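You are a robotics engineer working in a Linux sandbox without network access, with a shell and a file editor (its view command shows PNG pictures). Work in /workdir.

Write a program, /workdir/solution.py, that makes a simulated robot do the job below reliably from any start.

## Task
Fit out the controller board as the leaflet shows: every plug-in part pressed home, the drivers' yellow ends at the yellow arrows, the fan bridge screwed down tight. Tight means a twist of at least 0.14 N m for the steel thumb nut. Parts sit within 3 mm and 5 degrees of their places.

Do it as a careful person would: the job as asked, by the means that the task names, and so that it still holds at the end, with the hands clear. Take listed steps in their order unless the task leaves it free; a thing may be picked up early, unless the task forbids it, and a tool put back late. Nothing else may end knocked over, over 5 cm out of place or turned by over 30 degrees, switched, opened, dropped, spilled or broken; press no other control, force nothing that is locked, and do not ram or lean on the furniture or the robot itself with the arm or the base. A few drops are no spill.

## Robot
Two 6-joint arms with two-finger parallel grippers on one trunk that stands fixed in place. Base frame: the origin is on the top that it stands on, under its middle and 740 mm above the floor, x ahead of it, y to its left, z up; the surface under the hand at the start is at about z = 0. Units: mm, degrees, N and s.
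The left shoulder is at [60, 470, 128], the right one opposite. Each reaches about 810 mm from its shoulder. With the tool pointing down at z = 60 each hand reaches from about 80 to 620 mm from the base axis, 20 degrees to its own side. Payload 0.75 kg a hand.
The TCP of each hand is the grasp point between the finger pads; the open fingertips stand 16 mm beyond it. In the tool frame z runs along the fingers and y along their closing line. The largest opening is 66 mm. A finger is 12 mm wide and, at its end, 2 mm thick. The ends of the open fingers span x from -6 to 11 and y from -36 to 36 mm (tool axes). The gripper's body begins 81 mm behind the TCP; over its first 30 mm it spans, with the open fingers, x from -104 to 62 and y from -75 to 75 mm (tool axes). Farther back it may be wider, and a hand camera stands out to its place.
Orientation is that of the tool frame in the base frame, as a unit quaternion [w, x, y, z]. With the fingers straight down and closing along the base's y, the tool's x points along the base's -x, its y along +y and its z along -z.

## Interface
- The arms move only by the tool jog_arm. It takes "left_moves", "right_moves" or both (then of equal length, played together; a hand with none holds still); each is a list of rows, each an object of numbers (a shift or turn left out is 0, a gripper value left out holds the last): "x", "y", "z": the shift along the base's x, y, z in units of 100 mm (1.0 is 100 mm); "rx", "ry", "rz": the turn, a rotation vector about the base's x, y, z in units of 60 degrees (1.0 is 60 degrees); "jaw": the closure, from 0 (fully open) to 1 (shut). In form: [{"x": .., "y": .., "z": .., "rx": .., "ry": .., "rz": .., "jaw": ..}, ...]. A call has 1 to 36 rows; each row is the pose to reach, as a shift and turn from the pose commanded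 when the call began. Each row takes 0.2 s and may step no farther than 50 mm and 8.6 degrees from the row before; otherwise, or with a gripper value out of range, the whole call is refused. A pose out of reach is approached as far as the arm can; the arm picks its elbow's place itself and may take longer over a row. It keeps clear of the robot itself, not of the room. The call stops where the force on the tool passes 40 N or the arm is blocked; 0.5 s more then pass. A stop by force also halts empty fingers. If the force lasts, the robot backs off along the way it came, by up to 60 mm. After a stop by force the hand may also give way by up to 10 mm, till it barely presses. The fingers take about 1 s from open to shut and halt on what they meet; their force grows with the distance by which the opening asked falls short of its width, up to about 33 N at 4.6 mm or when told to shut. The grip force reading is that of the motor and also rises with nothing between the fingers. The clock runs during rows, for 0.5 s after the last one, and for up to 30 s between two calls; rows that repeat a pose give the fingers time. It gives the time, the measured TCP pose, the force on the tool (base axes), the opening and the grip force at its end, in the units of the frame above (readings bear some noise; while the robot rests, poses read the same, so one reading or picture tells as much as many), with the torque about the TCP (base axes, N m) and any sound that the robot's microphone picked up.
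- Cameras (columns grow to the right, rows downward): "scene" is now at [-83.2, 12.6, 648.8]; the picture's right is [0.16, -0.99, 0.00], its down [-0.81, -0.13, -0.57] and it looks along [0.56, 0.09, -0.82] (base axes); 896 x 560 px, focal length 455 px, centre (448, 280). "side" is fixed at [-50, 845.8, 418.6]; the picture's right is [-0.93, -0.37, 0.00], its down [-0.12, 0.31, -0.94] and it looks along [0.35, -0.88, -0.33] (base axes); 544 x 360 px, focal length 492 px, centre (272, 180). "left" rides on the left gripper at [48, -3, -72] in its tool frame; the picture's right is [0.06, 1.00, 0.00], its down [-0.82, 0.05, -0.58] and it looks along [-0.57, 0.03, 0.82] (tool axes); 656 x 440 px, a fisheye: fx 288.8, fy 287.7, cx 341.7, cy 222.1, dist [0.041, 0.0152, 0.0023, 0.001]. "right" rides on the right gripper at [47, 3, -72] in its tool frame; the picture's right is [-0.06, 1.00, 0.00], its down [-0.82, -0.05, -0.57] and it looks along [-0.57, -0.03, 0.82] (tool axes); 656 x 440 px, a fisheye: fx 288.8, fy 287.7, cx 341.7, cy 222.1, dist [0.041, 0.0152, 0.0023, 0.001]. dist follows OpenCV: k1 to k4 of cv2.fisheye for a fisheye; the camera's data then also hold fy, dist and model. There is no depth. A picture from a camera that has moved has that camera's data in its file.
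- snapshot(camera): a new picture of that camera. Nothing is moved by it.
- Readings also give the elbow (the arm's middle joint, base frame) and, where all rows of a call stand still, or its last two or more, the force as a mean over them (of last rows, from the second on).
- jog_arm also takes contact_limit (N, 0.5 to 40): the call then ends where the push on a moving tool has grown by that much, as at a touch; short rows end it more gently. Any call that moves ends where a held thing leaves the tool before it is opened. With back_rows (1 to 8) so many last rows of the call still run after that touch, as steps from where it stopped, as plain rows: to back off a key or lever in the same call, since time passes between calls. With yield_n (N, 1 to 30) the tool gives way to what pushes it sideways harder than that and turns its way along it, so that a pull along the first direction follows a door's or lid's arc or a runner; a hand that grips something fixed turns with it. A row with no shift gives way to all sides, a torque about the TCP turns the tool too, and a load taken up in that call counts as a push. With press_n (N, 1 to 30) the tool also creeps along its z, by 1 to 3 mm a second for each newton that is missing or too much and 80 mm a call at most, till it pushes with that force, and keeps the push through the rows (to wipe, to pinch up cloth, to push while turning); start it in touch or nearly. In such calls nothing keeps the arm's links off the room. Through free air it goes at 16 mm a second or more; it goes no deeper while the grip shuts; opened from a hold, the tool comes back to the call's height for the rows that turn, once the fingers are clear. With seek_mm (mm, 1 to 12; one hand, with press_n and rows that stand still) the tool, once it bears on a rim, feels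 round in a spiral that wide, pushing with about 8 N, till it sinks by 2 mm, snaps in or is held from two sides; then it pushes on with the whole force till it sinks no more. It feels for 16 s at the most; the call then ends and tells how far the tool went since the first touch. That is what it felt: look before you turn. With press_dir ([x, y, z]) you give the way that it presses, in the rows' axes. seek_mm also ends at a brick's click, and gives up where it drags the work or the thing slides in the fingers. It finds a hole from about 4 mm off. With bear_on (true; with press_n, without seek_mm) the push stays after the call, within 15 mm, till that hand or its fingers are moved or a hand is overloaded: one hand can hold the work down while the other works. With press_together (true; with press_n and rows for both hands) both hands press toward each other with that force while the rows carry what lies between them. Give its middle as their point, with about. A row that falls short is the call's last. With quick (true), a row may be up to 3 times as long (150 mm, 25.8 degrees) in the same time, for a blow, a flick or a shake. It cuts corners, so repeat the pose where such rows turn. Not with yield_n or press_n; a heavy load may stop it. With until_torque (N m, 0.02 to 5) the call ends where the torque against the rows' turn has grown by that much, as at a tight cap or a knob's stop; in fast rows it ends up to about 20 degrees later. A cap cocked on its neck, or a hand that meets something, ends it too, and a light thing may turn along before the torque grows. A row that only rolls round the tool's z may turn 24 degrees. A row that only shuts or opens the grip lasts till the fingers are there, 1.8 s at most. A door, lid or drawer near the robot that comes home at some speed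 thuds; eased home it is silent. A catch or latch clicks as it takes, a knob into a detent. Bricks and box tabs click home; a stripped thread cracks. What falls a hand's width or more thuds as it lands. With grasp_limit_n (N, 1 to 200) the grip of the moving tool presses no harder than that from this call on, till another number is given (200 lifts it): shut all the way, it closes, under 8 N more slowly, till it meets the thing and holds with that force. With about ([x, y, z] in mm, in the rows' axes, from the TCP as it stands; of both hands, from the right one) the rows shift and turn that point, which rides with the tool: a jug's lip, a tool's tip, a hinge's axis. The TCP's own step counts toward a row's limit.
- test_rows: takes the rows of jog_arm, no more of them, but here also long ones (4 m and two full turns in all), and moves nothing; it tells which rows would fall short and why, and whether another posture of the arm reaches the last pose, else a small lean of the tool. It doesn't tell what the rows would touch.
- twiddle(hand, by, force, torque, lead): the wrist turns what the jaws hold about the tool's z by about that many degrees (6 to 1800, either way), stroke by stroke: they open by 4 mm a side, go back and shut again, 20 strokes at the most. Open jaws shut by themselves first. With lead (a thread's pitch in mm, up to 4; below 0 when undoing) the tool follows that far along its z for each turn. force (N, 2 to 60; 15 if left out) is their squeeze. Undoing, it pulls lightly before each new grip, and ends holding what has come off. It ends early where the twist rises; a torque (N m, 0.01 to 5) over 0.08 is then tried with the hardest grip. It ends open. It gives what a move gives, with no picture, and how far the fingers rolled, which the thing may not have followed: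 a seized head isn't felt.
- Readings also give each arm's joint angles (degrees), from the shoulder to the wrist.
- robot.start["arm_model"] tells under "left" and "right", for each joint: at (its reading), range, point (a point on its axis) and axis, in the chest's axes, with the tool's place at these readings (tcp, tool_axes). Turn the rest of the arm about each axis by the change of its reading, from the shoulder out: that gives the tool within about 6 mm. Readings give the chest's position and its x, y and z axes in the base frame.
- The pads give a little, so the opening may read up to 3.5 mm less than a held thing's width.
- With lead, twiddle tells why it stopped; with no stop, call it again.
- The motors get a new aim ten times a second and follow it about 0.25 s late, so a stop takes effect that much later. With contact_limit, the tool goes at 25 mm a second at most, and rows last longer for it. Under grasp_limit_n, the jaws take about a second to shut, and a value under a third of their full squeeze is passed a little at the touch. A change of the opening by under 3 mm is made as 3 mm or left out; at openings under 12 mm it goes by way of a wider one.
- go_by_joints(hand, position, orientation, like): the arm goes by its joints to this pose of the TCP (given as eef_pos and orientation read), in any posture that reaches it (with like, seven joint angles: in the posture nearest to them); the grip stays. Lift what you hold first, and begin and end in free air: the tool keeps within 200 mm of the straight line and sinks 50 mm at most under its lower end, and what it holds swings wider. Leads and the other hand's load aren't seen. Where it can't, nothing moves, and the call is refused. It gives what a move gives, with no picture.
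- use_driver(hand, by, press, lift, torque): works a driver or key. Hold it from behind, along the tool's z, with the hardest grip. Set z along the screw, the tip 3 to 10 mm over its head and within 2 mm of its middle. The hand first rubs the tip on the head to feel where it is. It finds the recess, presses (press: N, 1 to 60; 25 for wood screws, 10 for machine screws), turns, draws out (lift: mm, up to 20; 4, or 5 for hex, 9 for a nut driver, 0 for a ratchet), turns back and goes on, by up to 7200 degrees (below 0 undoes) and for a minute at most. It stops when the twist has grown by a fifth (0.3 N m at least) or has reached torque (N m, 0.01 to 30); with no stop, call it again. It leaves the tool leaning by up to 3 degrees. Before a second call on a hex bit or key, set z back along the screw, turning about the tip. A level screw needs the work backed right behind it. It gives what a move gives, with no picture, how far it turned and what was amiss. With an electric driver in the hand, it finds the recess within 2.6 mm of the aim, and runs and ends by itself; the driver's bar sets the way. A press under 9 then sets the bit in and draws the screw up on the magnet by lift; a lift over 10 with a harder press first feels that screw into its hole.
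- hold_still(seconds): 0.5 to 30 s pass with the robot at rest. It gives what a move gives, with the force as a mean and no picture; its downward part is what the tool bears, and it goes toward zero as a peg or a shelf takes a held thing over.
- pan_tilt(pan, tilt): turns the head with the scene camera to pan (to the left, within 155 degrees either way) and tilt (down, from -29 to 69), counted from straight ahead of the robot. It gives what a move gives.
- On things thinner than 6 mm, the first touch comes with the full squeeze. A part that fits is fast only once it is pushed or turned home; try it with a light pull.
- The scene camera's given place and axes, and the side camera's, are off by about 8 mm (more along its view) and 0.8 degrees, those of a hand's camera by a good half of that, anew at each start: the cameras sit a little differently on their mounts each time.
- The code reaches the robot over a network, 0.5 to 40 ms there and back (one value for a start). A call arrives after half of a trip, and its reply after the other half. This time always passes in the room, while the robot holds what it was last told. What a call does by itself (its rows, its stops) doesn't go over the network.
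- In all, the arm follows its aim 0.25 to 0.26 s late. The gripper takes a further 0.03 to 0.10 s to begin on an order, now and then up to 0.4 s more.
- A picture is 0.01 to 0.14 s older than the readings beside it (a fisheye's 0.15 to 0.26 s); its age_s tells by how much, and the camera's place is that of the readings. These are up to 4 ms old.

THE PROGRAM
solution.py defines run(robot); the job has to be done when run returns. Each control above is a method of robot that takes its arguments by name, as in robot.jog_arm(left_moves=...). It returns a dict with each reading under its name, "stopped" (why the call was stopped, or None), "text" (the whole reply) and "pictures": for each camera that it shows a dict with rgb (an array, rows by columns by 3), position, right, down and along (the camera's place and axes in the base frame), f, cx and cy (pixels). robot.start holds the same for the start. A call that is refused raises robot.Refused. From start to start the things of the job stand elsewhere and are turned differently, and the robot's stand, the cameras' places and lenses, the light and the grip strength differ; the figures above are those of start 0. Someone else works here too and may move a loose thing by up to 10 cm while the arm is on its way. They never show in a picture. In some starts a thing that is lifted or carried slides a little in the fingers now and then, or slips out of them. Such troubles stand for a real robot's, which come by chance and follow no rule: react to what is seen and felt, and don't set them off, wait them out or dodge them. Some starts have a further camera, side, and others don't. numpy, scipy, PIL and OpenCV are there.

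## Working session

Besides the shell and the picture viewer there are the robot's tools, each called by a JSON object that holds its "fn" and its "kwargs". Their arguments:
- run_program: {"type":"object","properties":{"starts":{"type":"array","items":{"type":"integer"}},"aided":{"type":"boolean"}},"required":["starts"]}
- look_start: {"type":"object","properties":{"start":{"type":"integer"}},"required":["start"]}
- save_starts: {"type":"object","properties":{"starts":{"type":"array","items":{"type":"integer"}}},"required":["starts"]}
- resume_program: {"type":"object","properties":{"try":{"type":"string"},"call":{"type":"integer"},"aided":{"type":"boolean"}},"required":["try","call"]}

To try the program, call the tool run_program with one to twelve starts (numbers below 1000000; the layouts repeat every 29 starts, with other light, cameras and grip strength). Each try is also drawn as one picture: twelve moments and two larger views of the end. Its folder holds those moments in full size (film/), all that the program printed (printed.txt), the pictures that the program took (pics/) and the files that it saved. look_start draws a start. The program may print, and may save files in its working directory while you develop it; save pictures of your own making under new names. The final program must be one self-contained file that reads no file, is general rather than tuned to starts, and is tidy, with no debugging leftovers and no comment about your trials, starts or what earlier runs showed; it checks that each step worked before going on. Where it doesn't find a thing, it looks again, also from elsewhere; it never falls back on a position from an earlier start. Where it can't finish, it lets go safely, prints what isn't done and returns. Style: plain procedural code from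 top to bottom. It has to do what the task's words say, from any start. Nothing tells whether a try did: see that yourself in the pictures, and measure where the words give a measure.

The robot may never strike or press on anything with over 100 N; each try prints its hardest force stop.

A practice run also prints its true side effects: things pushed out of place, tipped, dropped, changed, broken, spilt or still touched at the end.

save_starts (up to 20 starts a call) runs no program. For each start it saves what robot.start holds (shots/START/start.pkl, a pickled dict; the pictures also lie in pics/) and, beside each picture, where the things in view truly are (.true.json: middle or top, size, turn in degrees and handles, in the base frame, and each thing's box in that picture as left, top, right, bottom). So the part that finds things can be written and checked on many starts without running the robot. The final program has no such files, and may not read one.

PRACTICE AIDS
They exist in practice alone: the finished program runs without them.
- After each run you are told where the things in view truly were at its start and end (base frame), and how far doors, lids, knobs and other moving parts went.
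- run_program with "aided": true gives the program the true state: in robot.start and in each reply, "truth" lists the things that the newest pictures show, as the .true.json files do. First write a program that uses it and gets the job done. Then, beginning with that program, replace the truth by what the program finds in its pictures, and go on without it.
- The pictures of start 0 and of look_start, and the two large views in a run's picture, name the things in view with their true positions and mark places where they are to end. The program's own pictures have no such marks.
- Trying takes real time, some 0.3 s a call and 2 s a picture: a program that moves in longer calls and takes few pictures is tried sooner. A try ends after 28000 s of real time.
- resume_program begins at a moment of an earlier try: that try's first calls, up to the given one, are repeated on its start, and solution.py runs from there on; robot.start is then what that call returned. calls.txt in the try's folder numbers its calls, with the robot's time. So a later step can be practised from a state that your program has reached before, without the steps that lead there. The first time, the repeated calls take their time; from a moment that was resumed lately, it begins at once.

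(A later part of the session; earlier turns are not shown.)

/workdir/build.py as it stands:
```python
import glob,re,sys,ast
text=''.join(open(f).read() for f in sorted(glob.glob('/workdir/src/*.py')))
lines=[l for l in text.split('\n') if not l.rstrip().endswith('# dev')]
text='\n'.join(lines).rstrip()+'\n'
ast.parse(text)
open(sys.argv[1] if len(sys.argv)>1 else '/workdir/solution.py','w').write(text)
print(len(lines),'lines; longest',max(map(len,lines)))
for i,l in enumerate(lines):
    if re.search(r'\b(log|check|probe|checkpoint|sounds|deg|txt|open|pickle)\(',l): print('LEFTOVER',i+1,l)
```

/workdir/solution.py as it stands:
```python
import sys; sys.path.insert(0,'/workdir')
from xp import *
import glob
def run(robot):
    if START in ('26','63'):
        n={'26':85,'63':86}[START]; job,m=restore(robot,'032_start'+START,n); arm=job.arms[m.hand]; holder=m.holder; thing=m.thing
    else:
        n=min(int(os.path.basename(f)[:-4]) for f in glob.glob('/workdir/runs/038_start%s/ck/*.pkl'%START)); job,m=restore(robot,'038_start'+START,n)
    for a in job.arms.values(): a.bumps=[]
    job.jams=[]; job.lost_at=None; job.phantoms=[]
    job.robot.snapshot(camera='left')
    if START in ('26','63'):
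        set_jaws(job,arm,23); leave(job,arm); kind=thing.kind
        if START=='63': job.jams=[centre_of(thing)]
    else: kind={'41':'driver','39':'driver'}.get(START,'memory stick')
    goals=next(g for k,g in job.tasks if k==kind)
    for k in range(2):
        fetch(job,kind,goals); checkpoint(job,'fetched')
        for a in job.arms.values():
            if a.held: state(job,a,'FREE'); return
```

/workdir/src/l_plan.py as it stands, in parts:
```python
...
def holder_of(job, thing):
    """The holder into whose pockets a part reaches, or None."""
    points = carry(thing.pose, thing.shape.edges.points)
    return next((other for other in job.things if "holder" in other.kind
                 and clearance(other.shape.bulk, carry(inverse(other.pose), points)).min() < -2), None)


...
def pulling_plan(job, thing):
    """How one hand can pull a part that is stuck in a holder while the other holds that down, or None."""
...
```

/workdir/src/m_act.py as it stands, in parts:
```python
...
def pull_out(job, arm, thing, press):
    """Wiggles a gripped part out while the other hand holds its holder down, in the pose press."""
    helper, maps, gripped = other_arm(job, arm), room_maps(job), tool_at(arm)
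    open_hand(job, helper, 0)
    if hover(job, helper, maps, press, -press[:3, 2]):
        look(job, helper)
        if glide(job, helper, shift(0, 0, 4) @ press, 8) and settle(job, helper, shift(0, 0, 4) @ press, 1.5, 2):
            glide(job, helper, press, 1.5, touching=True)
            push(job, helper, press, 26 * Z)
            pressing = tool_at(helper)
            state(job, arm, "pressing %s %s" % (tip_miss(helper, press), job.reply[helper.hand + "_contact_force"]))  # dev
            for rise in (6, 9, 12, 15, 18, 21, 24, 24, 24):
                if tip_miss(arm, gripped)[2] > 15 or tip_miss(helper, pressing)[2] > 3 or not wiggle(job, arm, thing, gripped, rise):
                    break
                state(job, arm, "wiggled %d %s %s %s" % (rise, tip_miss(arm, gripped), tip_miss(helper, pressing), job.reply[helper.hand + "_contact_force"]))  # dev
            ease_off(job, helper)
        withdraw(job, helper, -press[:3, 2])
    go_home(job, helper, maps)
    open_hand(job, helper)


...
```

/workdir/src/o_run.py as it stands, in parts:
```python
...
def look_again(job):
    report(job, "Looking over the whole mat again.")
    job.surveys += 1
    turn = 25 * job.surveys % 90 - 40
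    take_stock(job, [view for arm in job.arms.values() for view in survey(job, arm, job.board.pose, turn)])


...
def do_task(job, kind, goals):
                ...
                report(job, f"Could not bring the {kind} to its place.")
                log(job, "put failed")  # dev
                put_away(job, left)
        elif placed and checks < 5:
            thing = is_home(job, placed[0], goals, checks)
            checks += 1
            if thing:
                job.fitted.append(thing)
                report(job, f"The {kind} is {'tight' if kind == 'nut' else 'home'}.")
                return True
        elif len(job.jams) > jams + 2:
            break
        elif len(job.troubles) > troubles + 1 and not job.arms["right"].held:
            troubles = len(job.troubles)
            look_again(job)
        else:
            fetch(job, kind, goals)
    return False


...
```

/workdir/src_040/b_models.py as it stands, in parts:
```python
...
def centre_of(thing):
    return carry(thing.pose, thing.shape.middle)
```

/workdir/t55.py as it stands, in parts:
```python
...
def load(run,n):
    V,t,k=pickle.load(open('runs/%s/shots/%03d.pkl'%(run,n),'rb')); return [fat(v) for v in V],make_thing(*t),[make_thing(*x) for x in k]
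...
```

{"fn": "resume_program", "kwargs": {"try": "038_start41", "call": 62, "aided": true}}

```text
start 41: the program ran to its end; ended at 91 s after 30 calls; force stops 0; side effects: ctl driver is still touched; picture: runs/053_start41/film.png
truly, at the start (base frame, mm): fan bridge middle [402.0, 143.0, 23.0], turned 118.0 degrees; stepper driver middle [296.0, 370.0, 18.0], turned -91.0 degrees; stepper driver middle [242.0, 296.0, 14.0], turned 51.0 degrees; stepper driver middle [346.0, 346.0, 14.0], turned -176.0 degrees; stepper driver middle [332.0, 292.0, 14.0], turned 157.0 degrees; red fuse middle [181.0, 71.0, 3.0], turned -86.0 degrees; blue fuse middle [209.0, -62.0, 5.0], turned 0.0 degrees; grey relay middle [92.0, 98.0, 8.0], turned -25.0 degrees; memory stick middle [268.0, -34.0, 28.0], turned -90.0 degrees; green terminal plug middle [243.0, -13.0, 12.0], turned 51.0 degrees; orange terminal plug middle [166.0, 13.0, 6.0], turned -42.0 degrees; black terminal plug middle [444.0, 10.0, 5.0], turned -105.0 degrees; steel thumb nut middle [398.0, 340.0, 9.0], turned -95.0 degrees; steel thumb nut middle [430.0, 294.0, 7.0], turned 158.0 degrees; plug holder middle [290.0, -8.0, 8.0], turned -90.0 degrees; yellow towel middle [247.0, -194.0, 19.0], its own corners [[304.0, -247.0, 1.0], [344.0, -173.0, 1.0], [125.0, -161.0, 1.0], [178.0, -324.0, 1.0]], 27% lying open
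truly, at the end (base frame, mm): fan bridge middle [402.0, 143.0, 23.0], turned 118.0 degrees; stepper driver middle [296.0, 367.0, 58.0], turned -91.0 degrees; stepper driver middle [242.0, 294.0, 14.0], turned 51.0 degrees; stepper driver middle [346.0, 345.0, 14.0], turned -176.0 degrees; stepper driver middle [332.0, 291.0, 14.0], turned 157.0 degrees; red fuse middle [181.0, 71.0, 3.0], turned -86.0 degrees; blue fuse middle [209.0, -62.0, 5.0], turned 0.0 degrees; grey relay middle [92.0, 98.0, 8.0], turned -25.0 degrees; memory stick middle [268.0, -34.0, 28.0], turned -90.0 degrees; green terminal plug middle [243.0, -13.0, 12.0], turned 51.0 degrees; orange terminal plug middle [166.0, 13.0, 6.0], turned -42.0 degrees; black terminal plug middle [444.0, 10.0, 5.0], turned -105.0 degrees; steel thumb nut middle [398.0, 340.0, 9.0], turned -95.0 degrees; steel thumb nut middle [430.0, 294.0, 7.0], turned 158.0 degrees; driver holder middle [296.0, 343.0, 6.0], turned -91.0 degrees; red scrap tray middle [295.0, 472.0, 12.0], turned -90.0 degrees
```

{"fn": "resume_program", "kwargs": {"try": "038_start31", "call": 62, "aided": true}}

```text
start 31: the program ran to its end; ended at 89 s after 31 calls; force stops 0; side effects: ctl stick is still touched; picture: runs/054_start31/film.png
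truly, at the start (base frame, mm): fan bridge middle [421.0, 161.0, 23.0], turned -90.0 degrees; stepper driver middle [240.0, 371.0, 18.0], turned -91.0 degrees; stepper driver middle [239.0, 319.0, 18.0], turned -91.0 degrees; stepper driver middle [290.0, 370.0, 18.0], turned -91.0 degrees; stepper driver middle [333.0, 351.0, 10.0], turned -1.0 degrees; red fuse middle [120.0, 204.0, 3.0], turned 81.0 degrees; blue fuse middle [362.0, 110.0, 3.0], turned 84.0 degrees; grey relay middle [445.0, 7.0, 8.0], turned 161.0 degrees; memory stick middle [208.0, -58.0, 28.0], turned -77.0 degrees; green terminal plug middle [337.0, 19.0, 6.0], turned -109.0 degrees; orange terminal plug middle [183.0, -29.0, 12.0], turned 147.0 degrees; black terminal plug middle [333.0, 59.0, 5.0], turned 140.0 degrees; steel thumb nut middle [361.0, 253.0, 7.0], turned 51.0 degrees; steel thumb nut middle [403.0, 301.0, 7.0], turned 65.0 degrees; driver holder middle [240.0, 345.0, 6.0], turned -91.0 degrees; red scrap tray middle [295.0, 472.0, 12.0], turned -90.0 degrees
truly, at the end (base frame, mm): fan bridge middle [421.0, 161.0, 23.0], turned -90.0 degrees; stepper driver middle [240.0, 371.0, 18.0], turned -91.0 degrees; stepper driver middle [239.0, 319.0, 18.0], turned -91.0 degrees; stepper driver middle [290.0, 370.0, 18.0], turned -91.0 degrees; stepper driver middle [333.0, 351.0, 10.0], turned -1.0 degrees; red fuse middle [120.0, 204.0, 3.0], turned 81.0 degrees; blue fuse middle [362.0, 110.0, 3.0], turned 84.0 degrees; grey relay middle [445.0, 7.0, 8.0], turned 161.0 degrees; memory stick middle [210.0, -56.0, 67.0], turned -78.0 degrees; green terminal plug middle [337.0, 19.0, 6.0], turned -109.0 degrees; orange terminal plug middle [184.0, -27.0, 12.0], turned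 147.0 degrees; black terminal plug middle [333.0, 59.0, 5.0], turned 140.0 degrees; steel thumb nut middle [361.0, 253.0, 7.0], turned 51.0 degrees; steel thumb nut middle [403.0, 301.0, 7.0], turned 65.0 degrees; plug holder middle [226.0, -26.0, 8.0], turned -78.0 degrees; yellow towel middle [247.0, -194.0, 19.0], its own corners [[304.0, -247.0, 1.0], [344.0, -173.0, 1.0], [125.0, -161.0, 1.0], [178.0, -324.0, 1.0]], 27% lying open
```

```bash
cd /workdir; for d in runs/05[2-4]*; do echo == $d; cut -c1-260 $d/log.txt | grep -v "reach \|at grip"; cat $d/printed.txt; done
```

```text
== runs/052_start63
131/101/2 inspect relay trust 0.25 met 0.66 ok #1
131/101/5 plan right  worth 0.53 hold 1.00 margin 3.0 slant 46 width 23.0 up [ 0.02 -0.    1.  ] 
151/115/5 shut 21.9 of 23.0 
163/124/5 pressing [-1.18  5.74 -1.21] [3.3, -10.1, 29.8] [([437.0, -1.0, 24.0], -3.0, 0), ([362.0, 6.0, 8.0], -96.0, 0)] gap 21.9 F [-0.9, 3.5, -0.5] q [-42. -42.  72. -54.  38.  84.] tip [432.3   0.7  31. ] 
168/126/5 wiggled 6 [-4.16  1.14  1.45] [-0.17  0.97  0.24] [0.4, -7.1, 29.1] [([437.0, -1.0, 25.0], -4.0, 4), ([362.0, 7.0, 8.0], -95.0, 0)] gap 21.9 F [-2.0, 0.7, -1.2] q [-42. -42.  72. -52.  38.  83.] tip [431.8  -0.7  32.2] 
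172/128/5 wiggled 9 [-4.24  0.67  1.89] [-0.08  1.5   0.22] [0.7, -7.0, 29.1] [([437.0, -1.0, 25.0], -4.0, 6), ([363.0, 7.0, 8.0], -95.0, 0)] gap 21.9 F [2.2, 5.1, -5.6] q [-42. -42.  72. -52.  39.  82.] tip [431.7  -1.1  32.6] 
177/130/5 wiggled 12 [-4.58 -0.35  3.27] [-0.06  1.73  0.49] [-0.7, -7.3, 28.6] [([437.0, -2.0, 26.0], -4.0, 8), ([362.0, 7.0, 8.0], -96.0, 0)] gap 21.9 F [-1.9, 2.1, -6.5] q [-42. -42.  72. -52.  39.  82.] tip [431.4  -2.1  34. ] 
182/132/5 wiggled 15 [-4.25 -1.12  3.8 ] [0.23 2.25 0.48] [-0.2, -4.6, 29.7] [([437.0, -2.0, 26.0], -4.0, 10), ([363.0, 8.0, 8.0], -95.0, 0)] gap 21.9 F [-1.3, 0.7, -8.1] q [-42. -43.  72. -51.  39.  81.] tip [431.7  -2.9  34.5] 
187/134/5 wiggled 18 [-4.23 -1.91  5.2 ] [-0.07  2.35  0.27] [0.0, -6.0, 28.9] [([437.0, -2.0, 27.0], -4.0, 10), ([362.0, 8.0, 8.0], -96.0, 0)] gap 21.9 F [-0.1, 4.8, -10.1] q [-42. -43.  72. -51.  39.  81.] tip [431.7  -3.7  35.9] 
192/136/5 wiggled 21 [-4.03 -0.16  7.2 ] [-0.04  2.98  0.35] [-0.9, -4.8, 28.9] [([437.0, -1.0, 28.0], -4.0, 6), ([363.0, 9.0, 8.0], -96.0, 0)] gap 21.9 F [1.2, 3.1, -6.6] q [-42. -43.  71. -50.  40.  80.] tip [431.9  -2.   37.9] 
196/138/5 wiggled 24 [-4.96 -1.19  8.85] [-0.48  2.88  0.35] [-0.1, -5.0, 28.6] [([436.0, -2.0, 29.0], -5.0, 6), ([362.0, 9.0, 8.0], -96.0, 0)] gap 21.9 F [-0.8, 3.0, -10.5] q [-42. -43.  71. -49.  40.  79.] tip [431.   -3.   39.6] 
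201/140/5 wiggled 24 [-0.88 -0.   22.84] [0.42 3.79 0.04] [-1.5, -1.9, 30.1] [([440.0, -1.0, 43.0], -5.0, 8), ([363.0, 9.0, 8.0], -96.0, 0)] gap 21.9 F [-0.1, 0.7, -0.5] q [-41. -44.  71. -50.  40.  80.] tip [435.1  -1.8  53.6] 
211/148/6 lifted [-1.18 -0.33  8.61] #4
211/149/6   truth [([440.0, 0.0, 54.0], -4.0, 9), ([363.0, 11.0, 8.0], -96.0, 0)] gap 21.9 F [3.1, 3.6, -1.1] q [-41. -45.  70. -49.  41.  79.] tip [433.9  -1.8  62.8] 
  votes down 149 along 8 of 203 lying 0.13
CHECKPOINT 150 fetched
214/151/6 FREE [([440.0, -1.0, 82.0], -4.0, 8), ([363.0, 11.0, 8.0], -96.0, 0)] gap 21.9 F [-1.2, -0.8, -1.4] q [-41. -47.  68. -45.  44.  74.] tip [433.8  -3.1  91.1] 
== runs/053_start41
64/72/2 inspect driver trust 0.44 met 0.60 ok #1
64/72/4 plan left  worth 2.50 hold 1.00 margin 3.0 slant 0 width 12.7 up [0.01 0.   1.  ] 
86/86/4 shut 11.8 of 12.7 
88/89/5 lifted [-0.53 -2.25 11.33] #4
88/90/5   truth [([297.0, 368.0, 29.0], -91.0, 0), ([296.0, 343.0, 6.0], -91.0, 0)] gap 11.8 F [1.2, -0.6, 0.1] q [  24.  -84.  123.   -2.   54. -159.] tip [298.9 374.3  30.9] 
  votes down 63 along 22 of 197 lying 0.71
CHECKPOINT 91 fetched
90/92/5 FREE [([296.0, 367.0, 58.0], -91.0, 0), ([296.0, 343.0, 6.0], -91.0, 0)] gap 11.8 F [-1.1, 0.4, -1.5] q [  24.  -88.  120.   -2.   61. -159.] tip [299.3 373.6  60. ] 
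== runs/054_start31
63/72/2 inspect memory stick trust 0.25 met 0.42 ok #1
63/72/3 plan left  worth 2.60 hold 1.00 margin 3.0 slant 1 width 8.0 up [ 0.02 -0.01  1.  ] 
84/87/4 shut 6.8 of 8.0 
86/90/4 lifted [ 0.85  1.08 10.21] #4
86/91/4   truth [([210.0, -57.0, 37.0], -78.0, 2), ([226.0, -26.0, 8.0], -78.0, 0)] gap 6.8 F [1.4, -4.2, -0.6] q [ 75. -34.  44.  -3.  79.  -3.] tip [204.6 -59.   37. ] 
  votes down 66 along 16 of 203 lying 0.73
CHECKPOINT 92 fetched
89/93/4 FREE [([210.0, -56.0, 67.0], -78.0, 2), ([226.0, -26.0, 8.0], -78.0, 0)] gap 6.8 F [-0.8, 0.2, -0.3] q [ 75. -36.  40.  -3.  84.  -3.] tip [204.3 -57.6  66.9] 
```

```bash
cd /workdir && grep -n "def inspect" -A42 src/*.py | cut -d- -f3- ; grep -n "def look_again" -A16 src/*.py| cut -d- -f3-; grep -n "def search_near" -A18 src/*.py| cut -d- -f3-; grep -n "def best_fit" -A22 src/*.py| cut -d- -f3-; grep -n "def take_stock" -A26 src/*.py| cut -d- -f3-; sed -n 22,52p src/o_run.py; grep -n "ON_THE_MAT\|FREE\b" src/*.py | cut -c1-200
```

```text
src/m_act.py:52:def inspect(job, thing, goal=None):
    """Measures a thing's pose in close views; goal is given if it should be there. Returns it, or None if it is not found."""
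    centre, known = centre_of(thing), known_but(job, thing)
    views = close_views(job, centre, reach=190 if thing.kind == "bridge" else 135)
    forget(job, thing)
    if len(views) > 1:
        if thing.kind == "bridge":
            found = find_bridge(job, views, known, [thing.pose])
        else:
            found = same_way_round(fit_part(thing.kind, centre, views, known, [thing.pose]), thing.pose)
        if thing.kind == "memory stick":
            found = next((stick for stick in sticks_in_holders(views, known) if distance(stick.pose, thing.pose) < 8), found)
        upside_down = found.pose[2, 2] < -0.9 and found.met > 0.55 * FAINTNESS.get(thing.kind, 1)
        if goal is not None and thing.kind != "bridge" and not upside_down:
            found = squared_up(found, goal, views, known)
        log(job, "inspect", thing.kind, "trust %.2f met %.2f" % (found.trust, found.met), check(job, found), shots=(views, found, known))  # dev
        if found.trust > (0.05 if goal is None else 0.01):
            job.things.append(found)
            return found
    if getattr(thing, "trust", 1) > SURE_TRUST or goal is not None:
        job.lost_at = centre
    elif len(views) > 1:
        job.phantoms.append(thing)
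    return None


def search_near(job, kind, point):
    """Looks for a part round the point where it was last known to be."""
    views, found = close_views(job, np.r_[point[:2], 10], (-135, -45, 45, 135), 230 if kind == "bridge" else 200, 18), []
    if len(views) > 1:
        found = [find_bridge(job, views, known_but(job))] if kind == "bridge" else find_parts(job, views, [kind])
        found = [thing for thing in found if thing.trust > LEAST_TRUST]
    log(job, "search near", point.round(), [(thing.kind, "%.2f" % thing.trust, check(job, thing)) for thing in found])  # dev
    job.things += found


def in_tool_axes(tool, diagonal):
    axes = np.kron(np.eye(2), tool[:3, :3])
    return axes @ np.diag(diagonal) @ axes.T


def still_holds(arm):
    return arm.gap > 1.5
src/o_run.py:24:def look_again(job):
    report(job, "Looking over the whole mat again.")
    job.surveys += 1
    turn = 25 * job.surveys % 90 - 40
    take_stock(job, [view for arm in job.arms.values() for view in survey(job, arm, job.board.pose, turn)])


def best_plan(job, thing, goals):
    """How to take a part: straight to its place, by way of the right hand, or first to a free spot. None if there is no way."""
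    maps = room_maps(job, thing)
    finals = fitting_grips(job, maps, thing.kind, goals)
    plan = direct_plan(job, maps, thing, finals)
    if (plan is None or plan.worth < 2) and thing.kind != "bridge":
        plan = max(filter(None, [plan, handover_plan(job, maps, thing, finals)]), key=lambda plan: plan.worth, default=None)
    if plan is None or (plan.worth < 1.1 and not any(norm(centre_of(thing) - spot) < 12 for spot in job.free_spots)):
        plan = moving_plan(job, maps, thing) or plan
    return plan
src/m_act.py:78:def search_near(job, kind, point):
    """Looks for a part round the point where it was last known to be."""
    views, found = close_views(job, np.r_[point[:2], 10], (-135, -45, 45, 135), 230 if kind == "bridge" else 200, 18), []
    if len(views) > 1:
        found = [find_bridge(job, views, known_but(job))] if kind == "bridge" else find_parts(job, views, [kind])
        found = [thing for thing in found if thing.trust > LEAST_TRUST]
    log(job, "search near", point.round(), [(thing.kind, "%.2f" % thing.trust, check(job, thing)) for thing in found])  # dev
    job.things += found


def in_tool_axes(tool, diagonal):
    axes = np.kron(np.eye(2), tool[:3, :3])
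    return axes @ np.diag(diagonal) @ axes.T


def still_holds(arm):
    return arm.gap > 1.5


src/k_find.py:62:def best_fit(things, views, known, prior):
    """Of some guesses at a large thing, the one whose edges fit the views best."""
    for thing in things:
        near = sorted(views, key=lambda view: -view_worth(view, thing.pose[:3, 3]))[:5]
        thing.met = refine(thing, near, known, (6, 4, 3, 2, 1.5, 1.2), prior)
    return max(things, key=lambda thing: thing.met)


def view_worth(view, point):
    """How well a view shows a point: its scale there, less where the rim or the fingers are near."""
    if not hasattr(view, "opening"):
        view.opening = blur(open_pixels(view), 8)
    offset = point - view.pose[:3, 3]
    return sample(view.opening, pixels_of(view, point[None]))[0] ** 4 * 200 * (-offset[2]) ** 0.5 / norm(offset) ** 1.5


def place_of_board(views):
    return best_place(ground_evidence(views, "pcb", PCB_TOP), SHAPES["board"].firm[1:2])


def work_area(job, things):
    """How readily a part is taken to lie on each cell of the ground; less so on the board, whose print misleads."""
    places = carry(inverse(job.board.pose), ground_at(0))
src/k_survey.py:44:def take_stock(job, views):
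    """Makes the list of things anew: the fitted parts, and the fixtures and loose parts that the views show."""
    job.things = job.fitted + find_fixtures(job, views)
    wanted = [kind for kind, _ in job.tasks]
    for thing in job.fitted:
        wanted.remove(thing.kind)
    job.things += find_parts(job, views, wanted)
    log(job, "stock", [(thing.kind, round(getattr(thing, "trust", 0), 2), check(job, thing)) for thing in job.things if thing.kind in PART_SOLIDS])  # dev


def look_again(job):
    report(job, "Looking over the whole mat again.")
    job.surveys += 1
    turn = 25 * job.surveys % 90 - 40
    take_stock(job, [view for arm in job.arms.values() for view in survey(job, arm, job.board.pose, turn)])


def best_plan(job, thing, goals):
    """How to take a part: straight to its place, by way of the right hand, or first to a free spot. None if there is no way."""
    maps = room_maps(job, thing)
    finals = fitting_grips(job, maps, thing.kind, goals)
    plan = direct_plan(job, maps, thing, finals)
    if (plan is None or plan.worth < 2) and thing.kind != "bridge":
        plan = max(filter(None, [plan, handover_plan(job, maps, thing, finals)]), key=lambda plan: plan.worth, default=None)
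    if plan is None or (plan.worth < 1.1 and not any(norm(centre_of(thing) - spot) < 12 for spot in job.free_spots)):
        plan = moving_plan(job, maps, thing) or plan
    return plan


def fetch(job, kind, goals):
    """One step toward having a part of this kind in the left hand, held so that it can be put home."""
    right = job.arms["right"]
    if right.held:
        if not hand_over(job, fitting_grips(job, room_maps(job), kind, goals)):
            report(job, f"Could not pass the {kind} to the left hand.")
            log(job, "handover failed")  # dev
            put_away(job, right)
        return
    if job.lost_at is not None:
src/k_find.py:7:ON_THE_MAT = np.diag(np.array([8, 8, 0.3, 0.002, 0.002, 0.1]) ** -2)
src/k_find.py:8:FREE = np.diag(np.array([8, 8, 5, 0.08, 0.08, 0.1]) ** -2)
src/k_find.py:103:    found = [best_fit([make_thing("bridge", guess) for guess in guesses], views, known, FREE)]
src/k_find.py:108:    bridge = best_fit(found, views, known, FREE)
src/k_find.py:126:    found.append(best_fit([make_thing("tray", place)], views, [], ON_THE_MAT))
src/k_find.py:131:        found.append(best_fit(guesses, views, [job.board], ON_THE_MAT))
src/k_find.py:134:    rest = best_fit([make_thing("rest", best_place(white, SHAPES["rest"].firm, [job.board, *found]))], views, found, ON_THE_MAT)
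src/k_survey.py:39:        job.board = best_fit([make_thing("board", place_of_board(views))], views, [], ON_THE_MAT)
src/m_act.py:236:    lying = best_fit([make_thing(holder.kind, holder.pose)], [after], known, ON_THE_MAT)
```

```bash
cd /workdir && python3 - <<'E'
p='src/m_act.py'; s=open(p).read()
s=s.replace("for rise in (6, 9, 12, 15, 18, 21, 24, 24, 24):","for rise in (6, 9, 12, 15, 18, 21, 24, 24, 24, 27, 27, 30, 30):")
open(p,'w').write(s)
p='src/o_run.py'; s=open(p).read()
s=s.replace('''else 'home'}.")
                return True
        elif len(job.jams) > jams + 2:''','''else 'home'}.")
                if len(job.jams) > jams:  # pulling may have shifted the holder and what else is in it
                    look_again(job)
                return True
        elif len(job.jams) > jams + 3:''')
open(p,'w').write(s)
E
python3 build.py && python3 lint.py; cat lint.py | head -30; diff good_040.py.txt solution.py; python3 -c "
import importlib.util,time
t=time.time(); s=importlib.util.spec_from_file_location('s','solution.py'); m=importlib.util.module_from_spec(s); s.loader.exec_module(m); print('import ok',time.time()-t)"
```

```text
2845 lines; longest 133
LEFTOVER 561     light = cv2.remap(np.log(0.6 * red + 0.4 * green), pixels, None, cv2.INTER_LINEAR)
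LEFTOVER 743     return np.log(np.clip(PAINT_TABLE[paint, cells] / background, 0.08, 12))
unused globals ['run', 'plug_solids', 'make_shape']
unread fields {'press'}
import ast,builtins,symtable,sys
src=open('/workdir/solution.py').read(); t=ast.parse(src)
top=symtable.symtable(src,'s','exec'); G={s.get_name() for s in top.get_symbols() if s.is_assigned() or s.is_imported() or s.is_namespace()}|set(dir(builtins))
used=set()
def walk(tb):
    for s in tb.get_symbols():
        if s.is_referenced() and (s.is_global() or tb is top):
            used.add(s.get_name())
            if s.get_name() not in G: print('UNDEFINED',tb.get_name(),s.get_name())
    for c in tb.get_children(): walk(c)
walk(top)
print('unused globals',[g for g in G-set(dir(builtins))-used])
for f in t.body:
    if isinstance(f,ast.FunctionDef):
        st={n.id for n in ast.walk(f) if isinstance(n,ast.Name) and isinstance(n.ctx,ast.Store)}|{a.arg for a in f.args.args}
        ld={n.id for n in ast.walk(f) if isinstance(n,ast.Name) and isinstance(n.ctx,ast.Load)}|{n.target.id for n in ast.walk(f) if isinstance(n,ast.AugAssign) and isinstance(n.target,ast.Name)}
        if st-ld-{'_'}: print('unused local',f.name,st-ld-{'_'})
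stores={n.attr for n in ast.walk(t) if isinstance(n,ast.Attribute) and isinstance(n.ctx,ast.Store)}|{k.arg for n in ast.walk(t) if isinstance(n,ast.Call) and getattr(n.func,'id','')=='Record' for k in n.keywords if k.arg}
loads={n.attr for n in ast.walk(t) if isinstance(n,ast.Attribute) and isinstance(n.ctx,ast.Load)}
print('unread fields',stores-loads)
2031a2032,2078
> def holder_of(job, thing):
>     """The holder into whose pockets a part reaches, or None."""
>     points = carry(thing.pose, thing.shape.edges.points)
>     return next((other for other in job.things if "holder" in other.kind
>                  and clearance(other.shape.bulk, carry(inverse(other.pose), points)).min() < -2), None)
> 
> 
> def rocking_axis(kind):
>     """The axis of a part that stands across the plane of its pins."""
>     return X if "fuse" in kind else Y
> 
> 
> def pressing_poses(arm, maps, holder, point):
>     """Poses in which a shut hand presses on a holder's plate, with the share of its push that holds against a pull at point."""
>     plate = holder.shape.firm[0].upper.max(0)
>     spots = np.array([(x, y, plate[2]) for x in range(-72, 73, 12) for y in range(-36, 37, 9)])
>     pulled = carry(inverse(holder.pose), point)
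>     shares = np.min([(plate + side * spots)[:, :2] / (plate + side * pulled)[:2] for side in (1, -1)], (0, 2))
>     spots, shares = carry(holder.pose, spots[np.argsort(-shares)[:50]]), -np.sort(-shares)[:50]
>     outward = np.degrees(np.arctan2(point[1] - arm.shoulder[1], point[0] - arm.shoulder[0]))
>     turns = [turn_about(Z, outward + heading) @ turn_about(Y, -slant) @ frame(-Z, X) @ turn_about(Z, roll)
>              for heading in (-45, 0, 45) for slant in (24, 33, 42) for roll in (0, 90, 180, 270)]
>     presses = Record(at=np.array([pose(turn, spot - turn @ TIP - Z * ((finger_points(0) - TIP) @ turn[2]).min())
>                                   for turn in turns for spot in spots]), shares=np.tile(shares, len(turns)))
>     presses = select(presses, reach_room(arm, presses.at) > 5)
>     presses = select(presses, in_batches(functools.partial(body_headroom, maps), 200, presses.at) > 4)
>     return select(presses, in_batches(functools.partial(finger_room, maps), 100, shift(0, 0, 1.5) @ presses.at,
>                                       np.zeros(len(presses.at))) > 2)
> 
> 
> def pulling_plan(job, thing):
>     """How one hand can pull a part that is stuck in a holder while the other holds that down, or None."""
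>     holder, maps, grips, plans = holder_of(job, thing), room_maps(job, thing), grips_of(thing.kind), []
>     for arm in job.arms.values() if holder else ():
>         presses = pressing_poses(other_arm(job, arm), room_maps(job), holder, centre_of(thing))
>         picks = usable_grips(arm, maps, thing.pose, select(grips, grips.holds > 0.8), 50)
>         picks.worths = picks.worths - 2 * np.abs(picks.tools[:, :3, 1] @ rocking_axis(thing.kind))
>         for index in np.unique(picks.tools[:, :3, :3].round(1), axis=0, return_index=True)[1] if len(presses.shares) else ():
>             pick = select(picks, index)
>             apart = np.minimum(*(bodies_apart(shift(0, 0, rise) @ pick.at, presses.at) for rise in (0, 25)))
>             worths = np.where(apart > 20, pick.worths + 2 * presses.shares + 0.01 * np.minimum(apart, 40), -np.inf)
>             best = np.argsort(-worths)[:12]
>             best = best[(apart[best] > 20) & (hands_apart(pick.at, pick.widths, presses.at[best], np.zeros(len(best)), 100) > 15)]
>             plans += [Record(worth=worths[k], arm=arm, pick=pick, aside=False, press=presses.at[k]) for k in best[:1]]
>     return max(plans, key=lambda plan: plan.worth, default=None)
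> 
> 
2241a2289,2307
> def wiggle(job, arm, thing, gripped, rise):
>     """Rocks a gripped part in the plane of its pins, drawing it toward a pose so many mm over the one where it was gripped."""
>     path, axis = [arm.joints], rocking_axis(thing.kind)
>     for angle in (12, -12, 12, -12, 0):
>         place = shift(0, 0, rise) @ thing.pose @ pose(turn_about(axis, angle))
>         path += line_path(arm, path[-1], place @ inverse(thing.pose) @ gripped, 4)
>     return not drive(job, arm, path[1:], touching=True)["stopped"] and still_holds(arm)
> 
> 
> def stays_down(holder, known, before, after):
>     """Whether two views from a rising hand show a holder where it lies on the mat, and not going along with the hand."""
>     edges = visible_edges(before, holder, known)
>     points = carry(holder.pose, edges.points)[:, None] + np.linspace(-1.5, 1.5, 7)[:, None] * edges.across[:, None]
>     looks = sample(before.sharp, pixels_of(before, points))
>     along, down = (np.std(sample(after.sharp, pixels_of(view, points)) - looks, 1).mean(1) for view in (before, after))
>     lying = best_fit([make_thing(holder.kind, holder.pose)], [after], known, ON_THE_MAT)
>     return np.sum(2 * down < along) >= np.sum(2 * along < down) * (1 if lying.met > 0.45 else 2)
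> 
> 
2244,2253c2310,2339
<     points = carry(thing.pose, thing.shape.edges.points)
<     for holder in [other for other in job.things if "holder" in other.kind]:
<         if clearance(holder.shape.bulk, carry(inverse(holder.pose), points)).min() < -2:
<             glide(job, arm, shift(0, 0, 10) @ tool_at(arm), 3, touching=True)
<             views, known = [look(job, arm)], known_but(job, holder)
<             lying = best_fit([make_thing(holder.kind, holder.pose)], views, known, ON_THE_MAT)
<             hanging = best_fit([make_thing(holder.kind, shift(0, 0, 9) @ holder.pose)], views, known, FREE)
<             rise = (hanging.pose @ inverse(holder.pose) @ thing.pose - thing.pose)[2, 3]
<             return rise < 5 or hanging.met < max(lying.met + 0.15, 0.44)
<     return True
---
>     holder, gripped = holder_of(job, thing), tool_at(arm)
>     if holder is None:
>         return True
>     before = look(job, arm)
>     for rise, least in ((11, 6), (17, 0)):
>         glide(job, arm, shift(0, 0, rise) @ gripped, 3, touching=True)
>         after = look(job, arm)
>         known = [*known_but(job, holder), make_thing(thing.kind, after.tool @ arm.held.in_hand)]
>         if tip_miss(arm, gripped)[2] > least and stays_down(holder, known, before, after):
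>             return True
>     return not still_holds(arm)
> 
> 
> def pull_out(job, arm, thing, press):
>     """Wiggles a gripped part out while the other hand holds its holder down, in the pose press."""
>     helper, maps, gripped = other_arm(job, arm), room_maps(job), tool_at(arm)
>     open_hand(job, helper, 0)
>     if hover(job, helper, maps, press, -press[:3, 2]):
>         look(job, helper)
>         if glide(job, helper, shift(0, 0, 4) @ press, 8) and settle(job, helper, shift(0, 0, 4) @ press, 1.5, 2):
>             glide(job, helper, press, 1.5, touching=True)
>             push(job, helper, press, 26 * Z)
>             pressing = tool_at(helper)
>             for rise in (6, 9, 12, 15, 18, 21, 24, 24, 24, 27, 27, 30, 30):
>                 if tip_miss(arm, gripped)[2] > 15 or tip_miss(helper, pressing)[2] > 3 or not wiggle(job, arm, thing, gripped, rise):
>                     break
>             ease_off(job, helper)
>         withdraw(job, helper, -press[:3, 2])
>     go_home(job, helper, maps)
>     open_hand(job, helper)
2256,2257c2342,2343
< def take_up(job, arm, thing, grip):
<     """Lifts a thing with this grip. Returns whether the hand has it."""
---
> def take_up(job, arm, thing, grip, press=None):
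>     """Lifts a thing with this grip, the other hand holding its holder down if press is given. Returns whether the hand has it."""
2264a2351,2352
>         if press is not None:
>             pull_out(job, arm, thing, press)
2266c2354
<             job.jams += 1
---
>             job.jams.append(centre_of(thing))
2643c2731,2732
<     plan = best_plan(job, thing, goals)
---
>     stuck = any(norm(centre_of(thing) - spot) < 12 for spot in job.jams)
>     plan = (stuck and pulling_plan(job, thing)) or best_plan(job, thing, goals)
2647c2736
<     if not take_up(job, plan.arm, thing, plan.pick):
---
>     if not take_up(job, plan.arm, thing, plan.pick, getattr(plan, "press", None)):
2669c2758
<     left, checks, troubles, jams = job.arms["left"], 0, len(job.troubles), job.jams
---
>     left, checks, troubles, jams = job.arms["left"], 0, len(job.troubles), len(job.jams)
2684a2774,2775
>                 if len(job.jams) > jams:  # pulling may have shifted the holder and what else is in it
>                     look_again(job)
2686c2777
<         elif job.jams > jams + 2:
---
>         elif len(job.jams) > jams + 3:
2722c2813
<                   tasks=[], troubles=[], free_spots=[], phantoms=[], surveys=0, jams=0, lost_at=None)
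---
>                   tasks=[], troubles=[], free_spots=[], phantoms=[], surveys=0, jams=[], lost_at=None)
import ok 0.732696533203125
```

View /workdir/runs/052_start63/film.png

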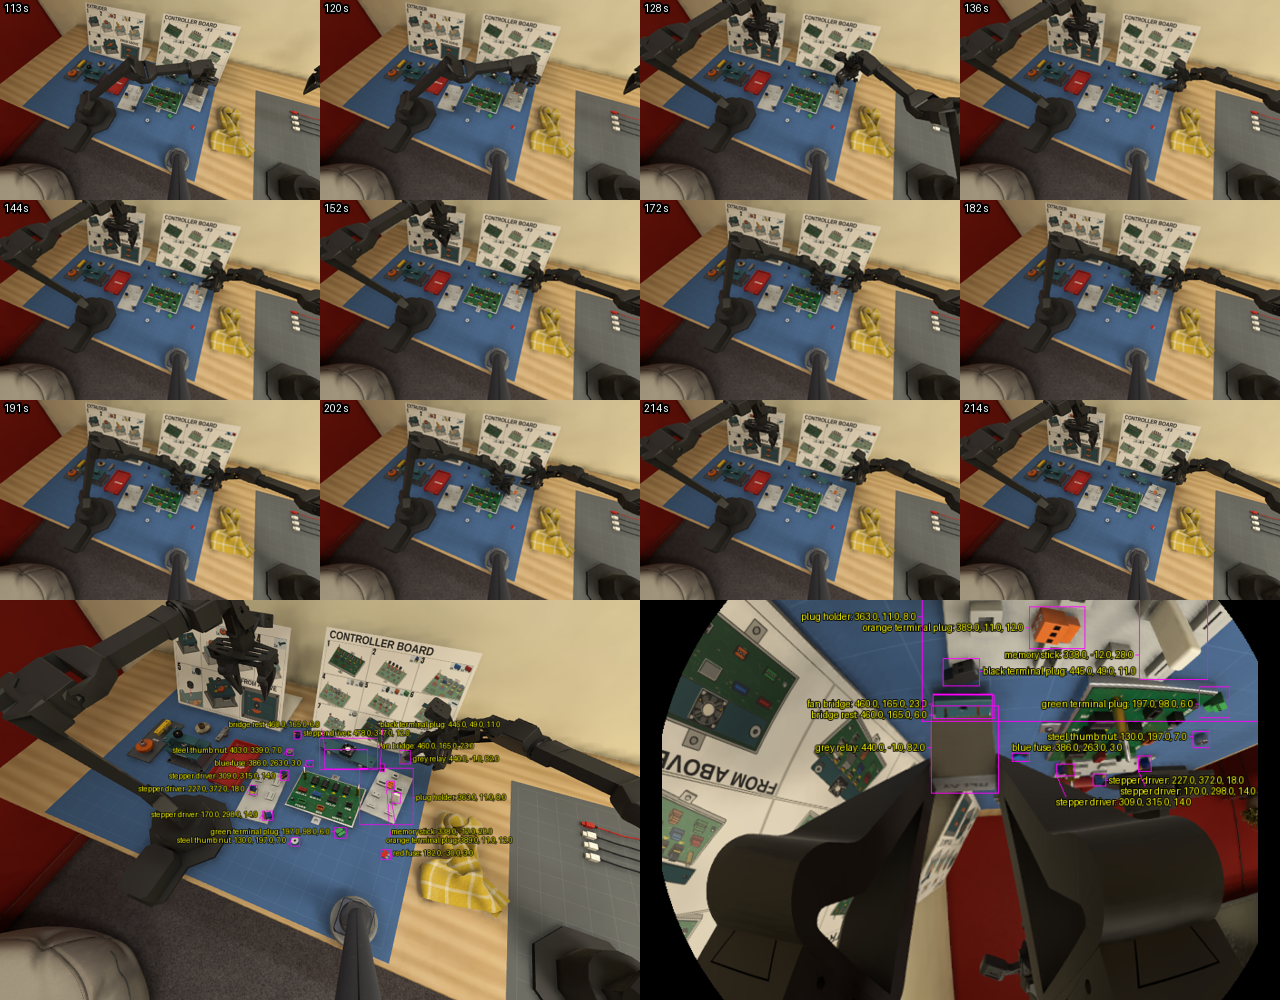

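```bash
cd /workdir && cp solution.py cand_055.py.txt && cp exp_free.py.txt solution.py
```

```text
(no output)
```

{"fn": "resume_program", "kwargs": {"try": "032_start26", "call": 85, "aided": true}}

```text
start 26: the program ran to its end; ended at 192 s after 65 calls; force stops 0; side effects: none; picture: runs/055_start26/film.png
truly, at the start (base frame, mm): fan bridge middle [454.0, 146.0, 23.0], turned -100.0 degrees; stepper driver middle [289.0, 333.0, 19.0], turned -90.0 degrees; stepper driver middle [164.0, 281.0, 12.0], turned 100.0 degrees; stepper driver middle [314.0, 412.0, 10.0], turned 94.0 degrees; stepper driver middle [435.0, 264.0, 12.0], turned -60.0 degrees; red fuse middle [89.0, 33.0, 3.0], turned 164.0 degrees; blue fuse middle [458.0, 12.0, 3.0], turned 106.0 degrees; grey relay middle [127.0, 190.0, 8.0], turned -14.0 degrees; memory stick middle [268.0, -34.0, 28.0], turned -90.0 degrees; green terminal plug middle [295.0, 40.0, 12.0], turned 53.0 degrees; orange terminal plug middle [297.0, -17.0, 12.0], turned 135.0 degrees; black terminal plug middle [464.0, -80.0, 5.0], turned -58.0 degrees; steel thumb nut middle [70.0, 320.0, 7.0], turned 148.0 degrees; steel thumb nut middle [210.0, 215.0, 9.0], turned 156.0 degrees; black thumb nut middle [280.0, 630.0, 94.0], turned -90.0 degrees; motor pinion middle [280.0, 595.0, 60.0], turned to 0.0 degrees (shut 0.0, open 360.0)
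truly, at the end (base frame, mm): fan bridge middle [454.0, 146.0, 23.0], turned -100.0 degrees; stepper driver middle [289.0, 331.0, 19.0], turned -90.0 degrees; stepper driver middle [157.0, 31.0, 12.0], turned -90.0 degrees; stepper driver middle [435.0, 264.0, 12.0], turned -60.0 degrees; red fuse middle [89.0, 33.0, 3.0], turned 164.0 degrees; blue fuse middle [458.0, 12.0, 3.0], turned 106.0 degrees; grey relay middle [127.0, 190.0, 8.0], turned -14.0 degrees; memory stick middle [268.0, -34.0, 28.0], turned -90.0 degrees; green terminal plug middle [295.0, 40.0, 12.0], turned 53.0 degrees; orange terminal plug middle [297.0, -17.0, 12.0], turned 135.0 degrees; black terminal plug middle [464.0, -80.0, 5.0], turned -58.0 degrees; steel thumb nut middle [70.0, 320.0, 7.0], turned 148.0 degrees; steel thumb nut middle [210.0, 215.0, 9.0], turned 156.0 degrees; plug holder middle [290.0, -8.0, 8.0], turned -90.0 degrees; yellow towel middle [247.0, -194.0, 19.0], its own corners [[304.0, -247.0, 1.0], [344.0, -173.0, 1.0], [125.0, -161.0, 1.0], [178.0, -324.0, 1.0]], 27% lying open; bridge rest middle [454.0, 146.0, 6.0], turned -100.0 degrees
truly, parts that move: motor pinion turns from 0 (shut) to 360 (open) degrees: 0 at the start, 0 to 0 on the way, 0 at the end
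  145 s  The driver is stuck in its holder.
  152 s  Could not take up the driver.
```

```bash
cd /workdir && cp cand_055.py.txt solution.py; for d in runs/055*; do echo == $d; cut -c1-260 $d/log.txt | grep -v "reach \|at grip"; cat $d/printed.txt; done
```

```text
== runs/055_start26
126/98/2 inspect driver trust 0.49 met 0.62 ok #1
126/98/5 plan left  worth 2.50 hold 1.00 margin 3.0 slant 0 width 12.7 up [0.01 0.   1.  ] 
142/108/5 shut 11.8 of 12.7 
144/111/5 lifted [-0.36  1.45  8.82] #4
144/112/5   truth [([289.0, 334.0, 28.0], -90.0, 0), ([290.0, 349.0, 15.0], -90.0, 1)] gap 11.8 F [0.5, -0.4, -3.4] q [ 31. -82. 120.  -2.  55.  31.] tip [294.1 332.5  33.1] 
  votes down 0 along 128 of 159 lying 0.27
145/114/5 lifted [-0.53  1.45 14.73] #5
145/115/5   truth [([289.0, 333.0, 34.0], -90.0, 0), ([289.0, 348.0, 21.0], -90.0, 1)] gap 11.8 F [0.7, 0.9, -2.3] q [ 31. -83. 119.  -2.  56.  31.] tip [293.9 332.5  39. ] 
  votes down 0 along 122 of 161 lying 0.07
145/115/5 lift failed 11.8 
152/119/6 take failed 
CHECKPOINT 119 fetched
161/128/7 inspect driver trust 0.62 met 0.68 ok #6
161/128/9 plan left aside worth 1.07 hold 0.77 margin 3.0 slant 0 width 15.2 up [ 0.   -0.01 -1.  ] 
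178/141/9 shut 14.2 of 15.2 
188/147/9 lay down [159.95  28.    17.  ] up [ 0.  0. -1.] slant 0 [-0.14  0.67  0.37] 
CHECKPOINT 150 fetched
  145 s  The driver is stuck in its holder.
  152 s  Could not take up the driver.
```

```bash
cd /workdir && cat > t94.py <<'E'
from xp import *
job,more=pickle.load(open('/workdir/runs/055_start26/ck/119.pkl','rb'))
thing=min([t for t in job.things if t.kind=='driver'],key=lambda t:norm(centre_of(t)-job.jams[0]))
t=time.time(); print(centre_of(thing),job.jams,holder_of(job,thing).kind,pulling_plan(job,thing),time.time()-t)
E
python3 t94.py; python3 build.py >/dev/null; cmp solution.py cand_055.py.txt && echo same
```

```text
[292.14 331.47  19.38] [array([292.14, 331.47,  19.38])] driver holder None 2.1674633026123047
same
```

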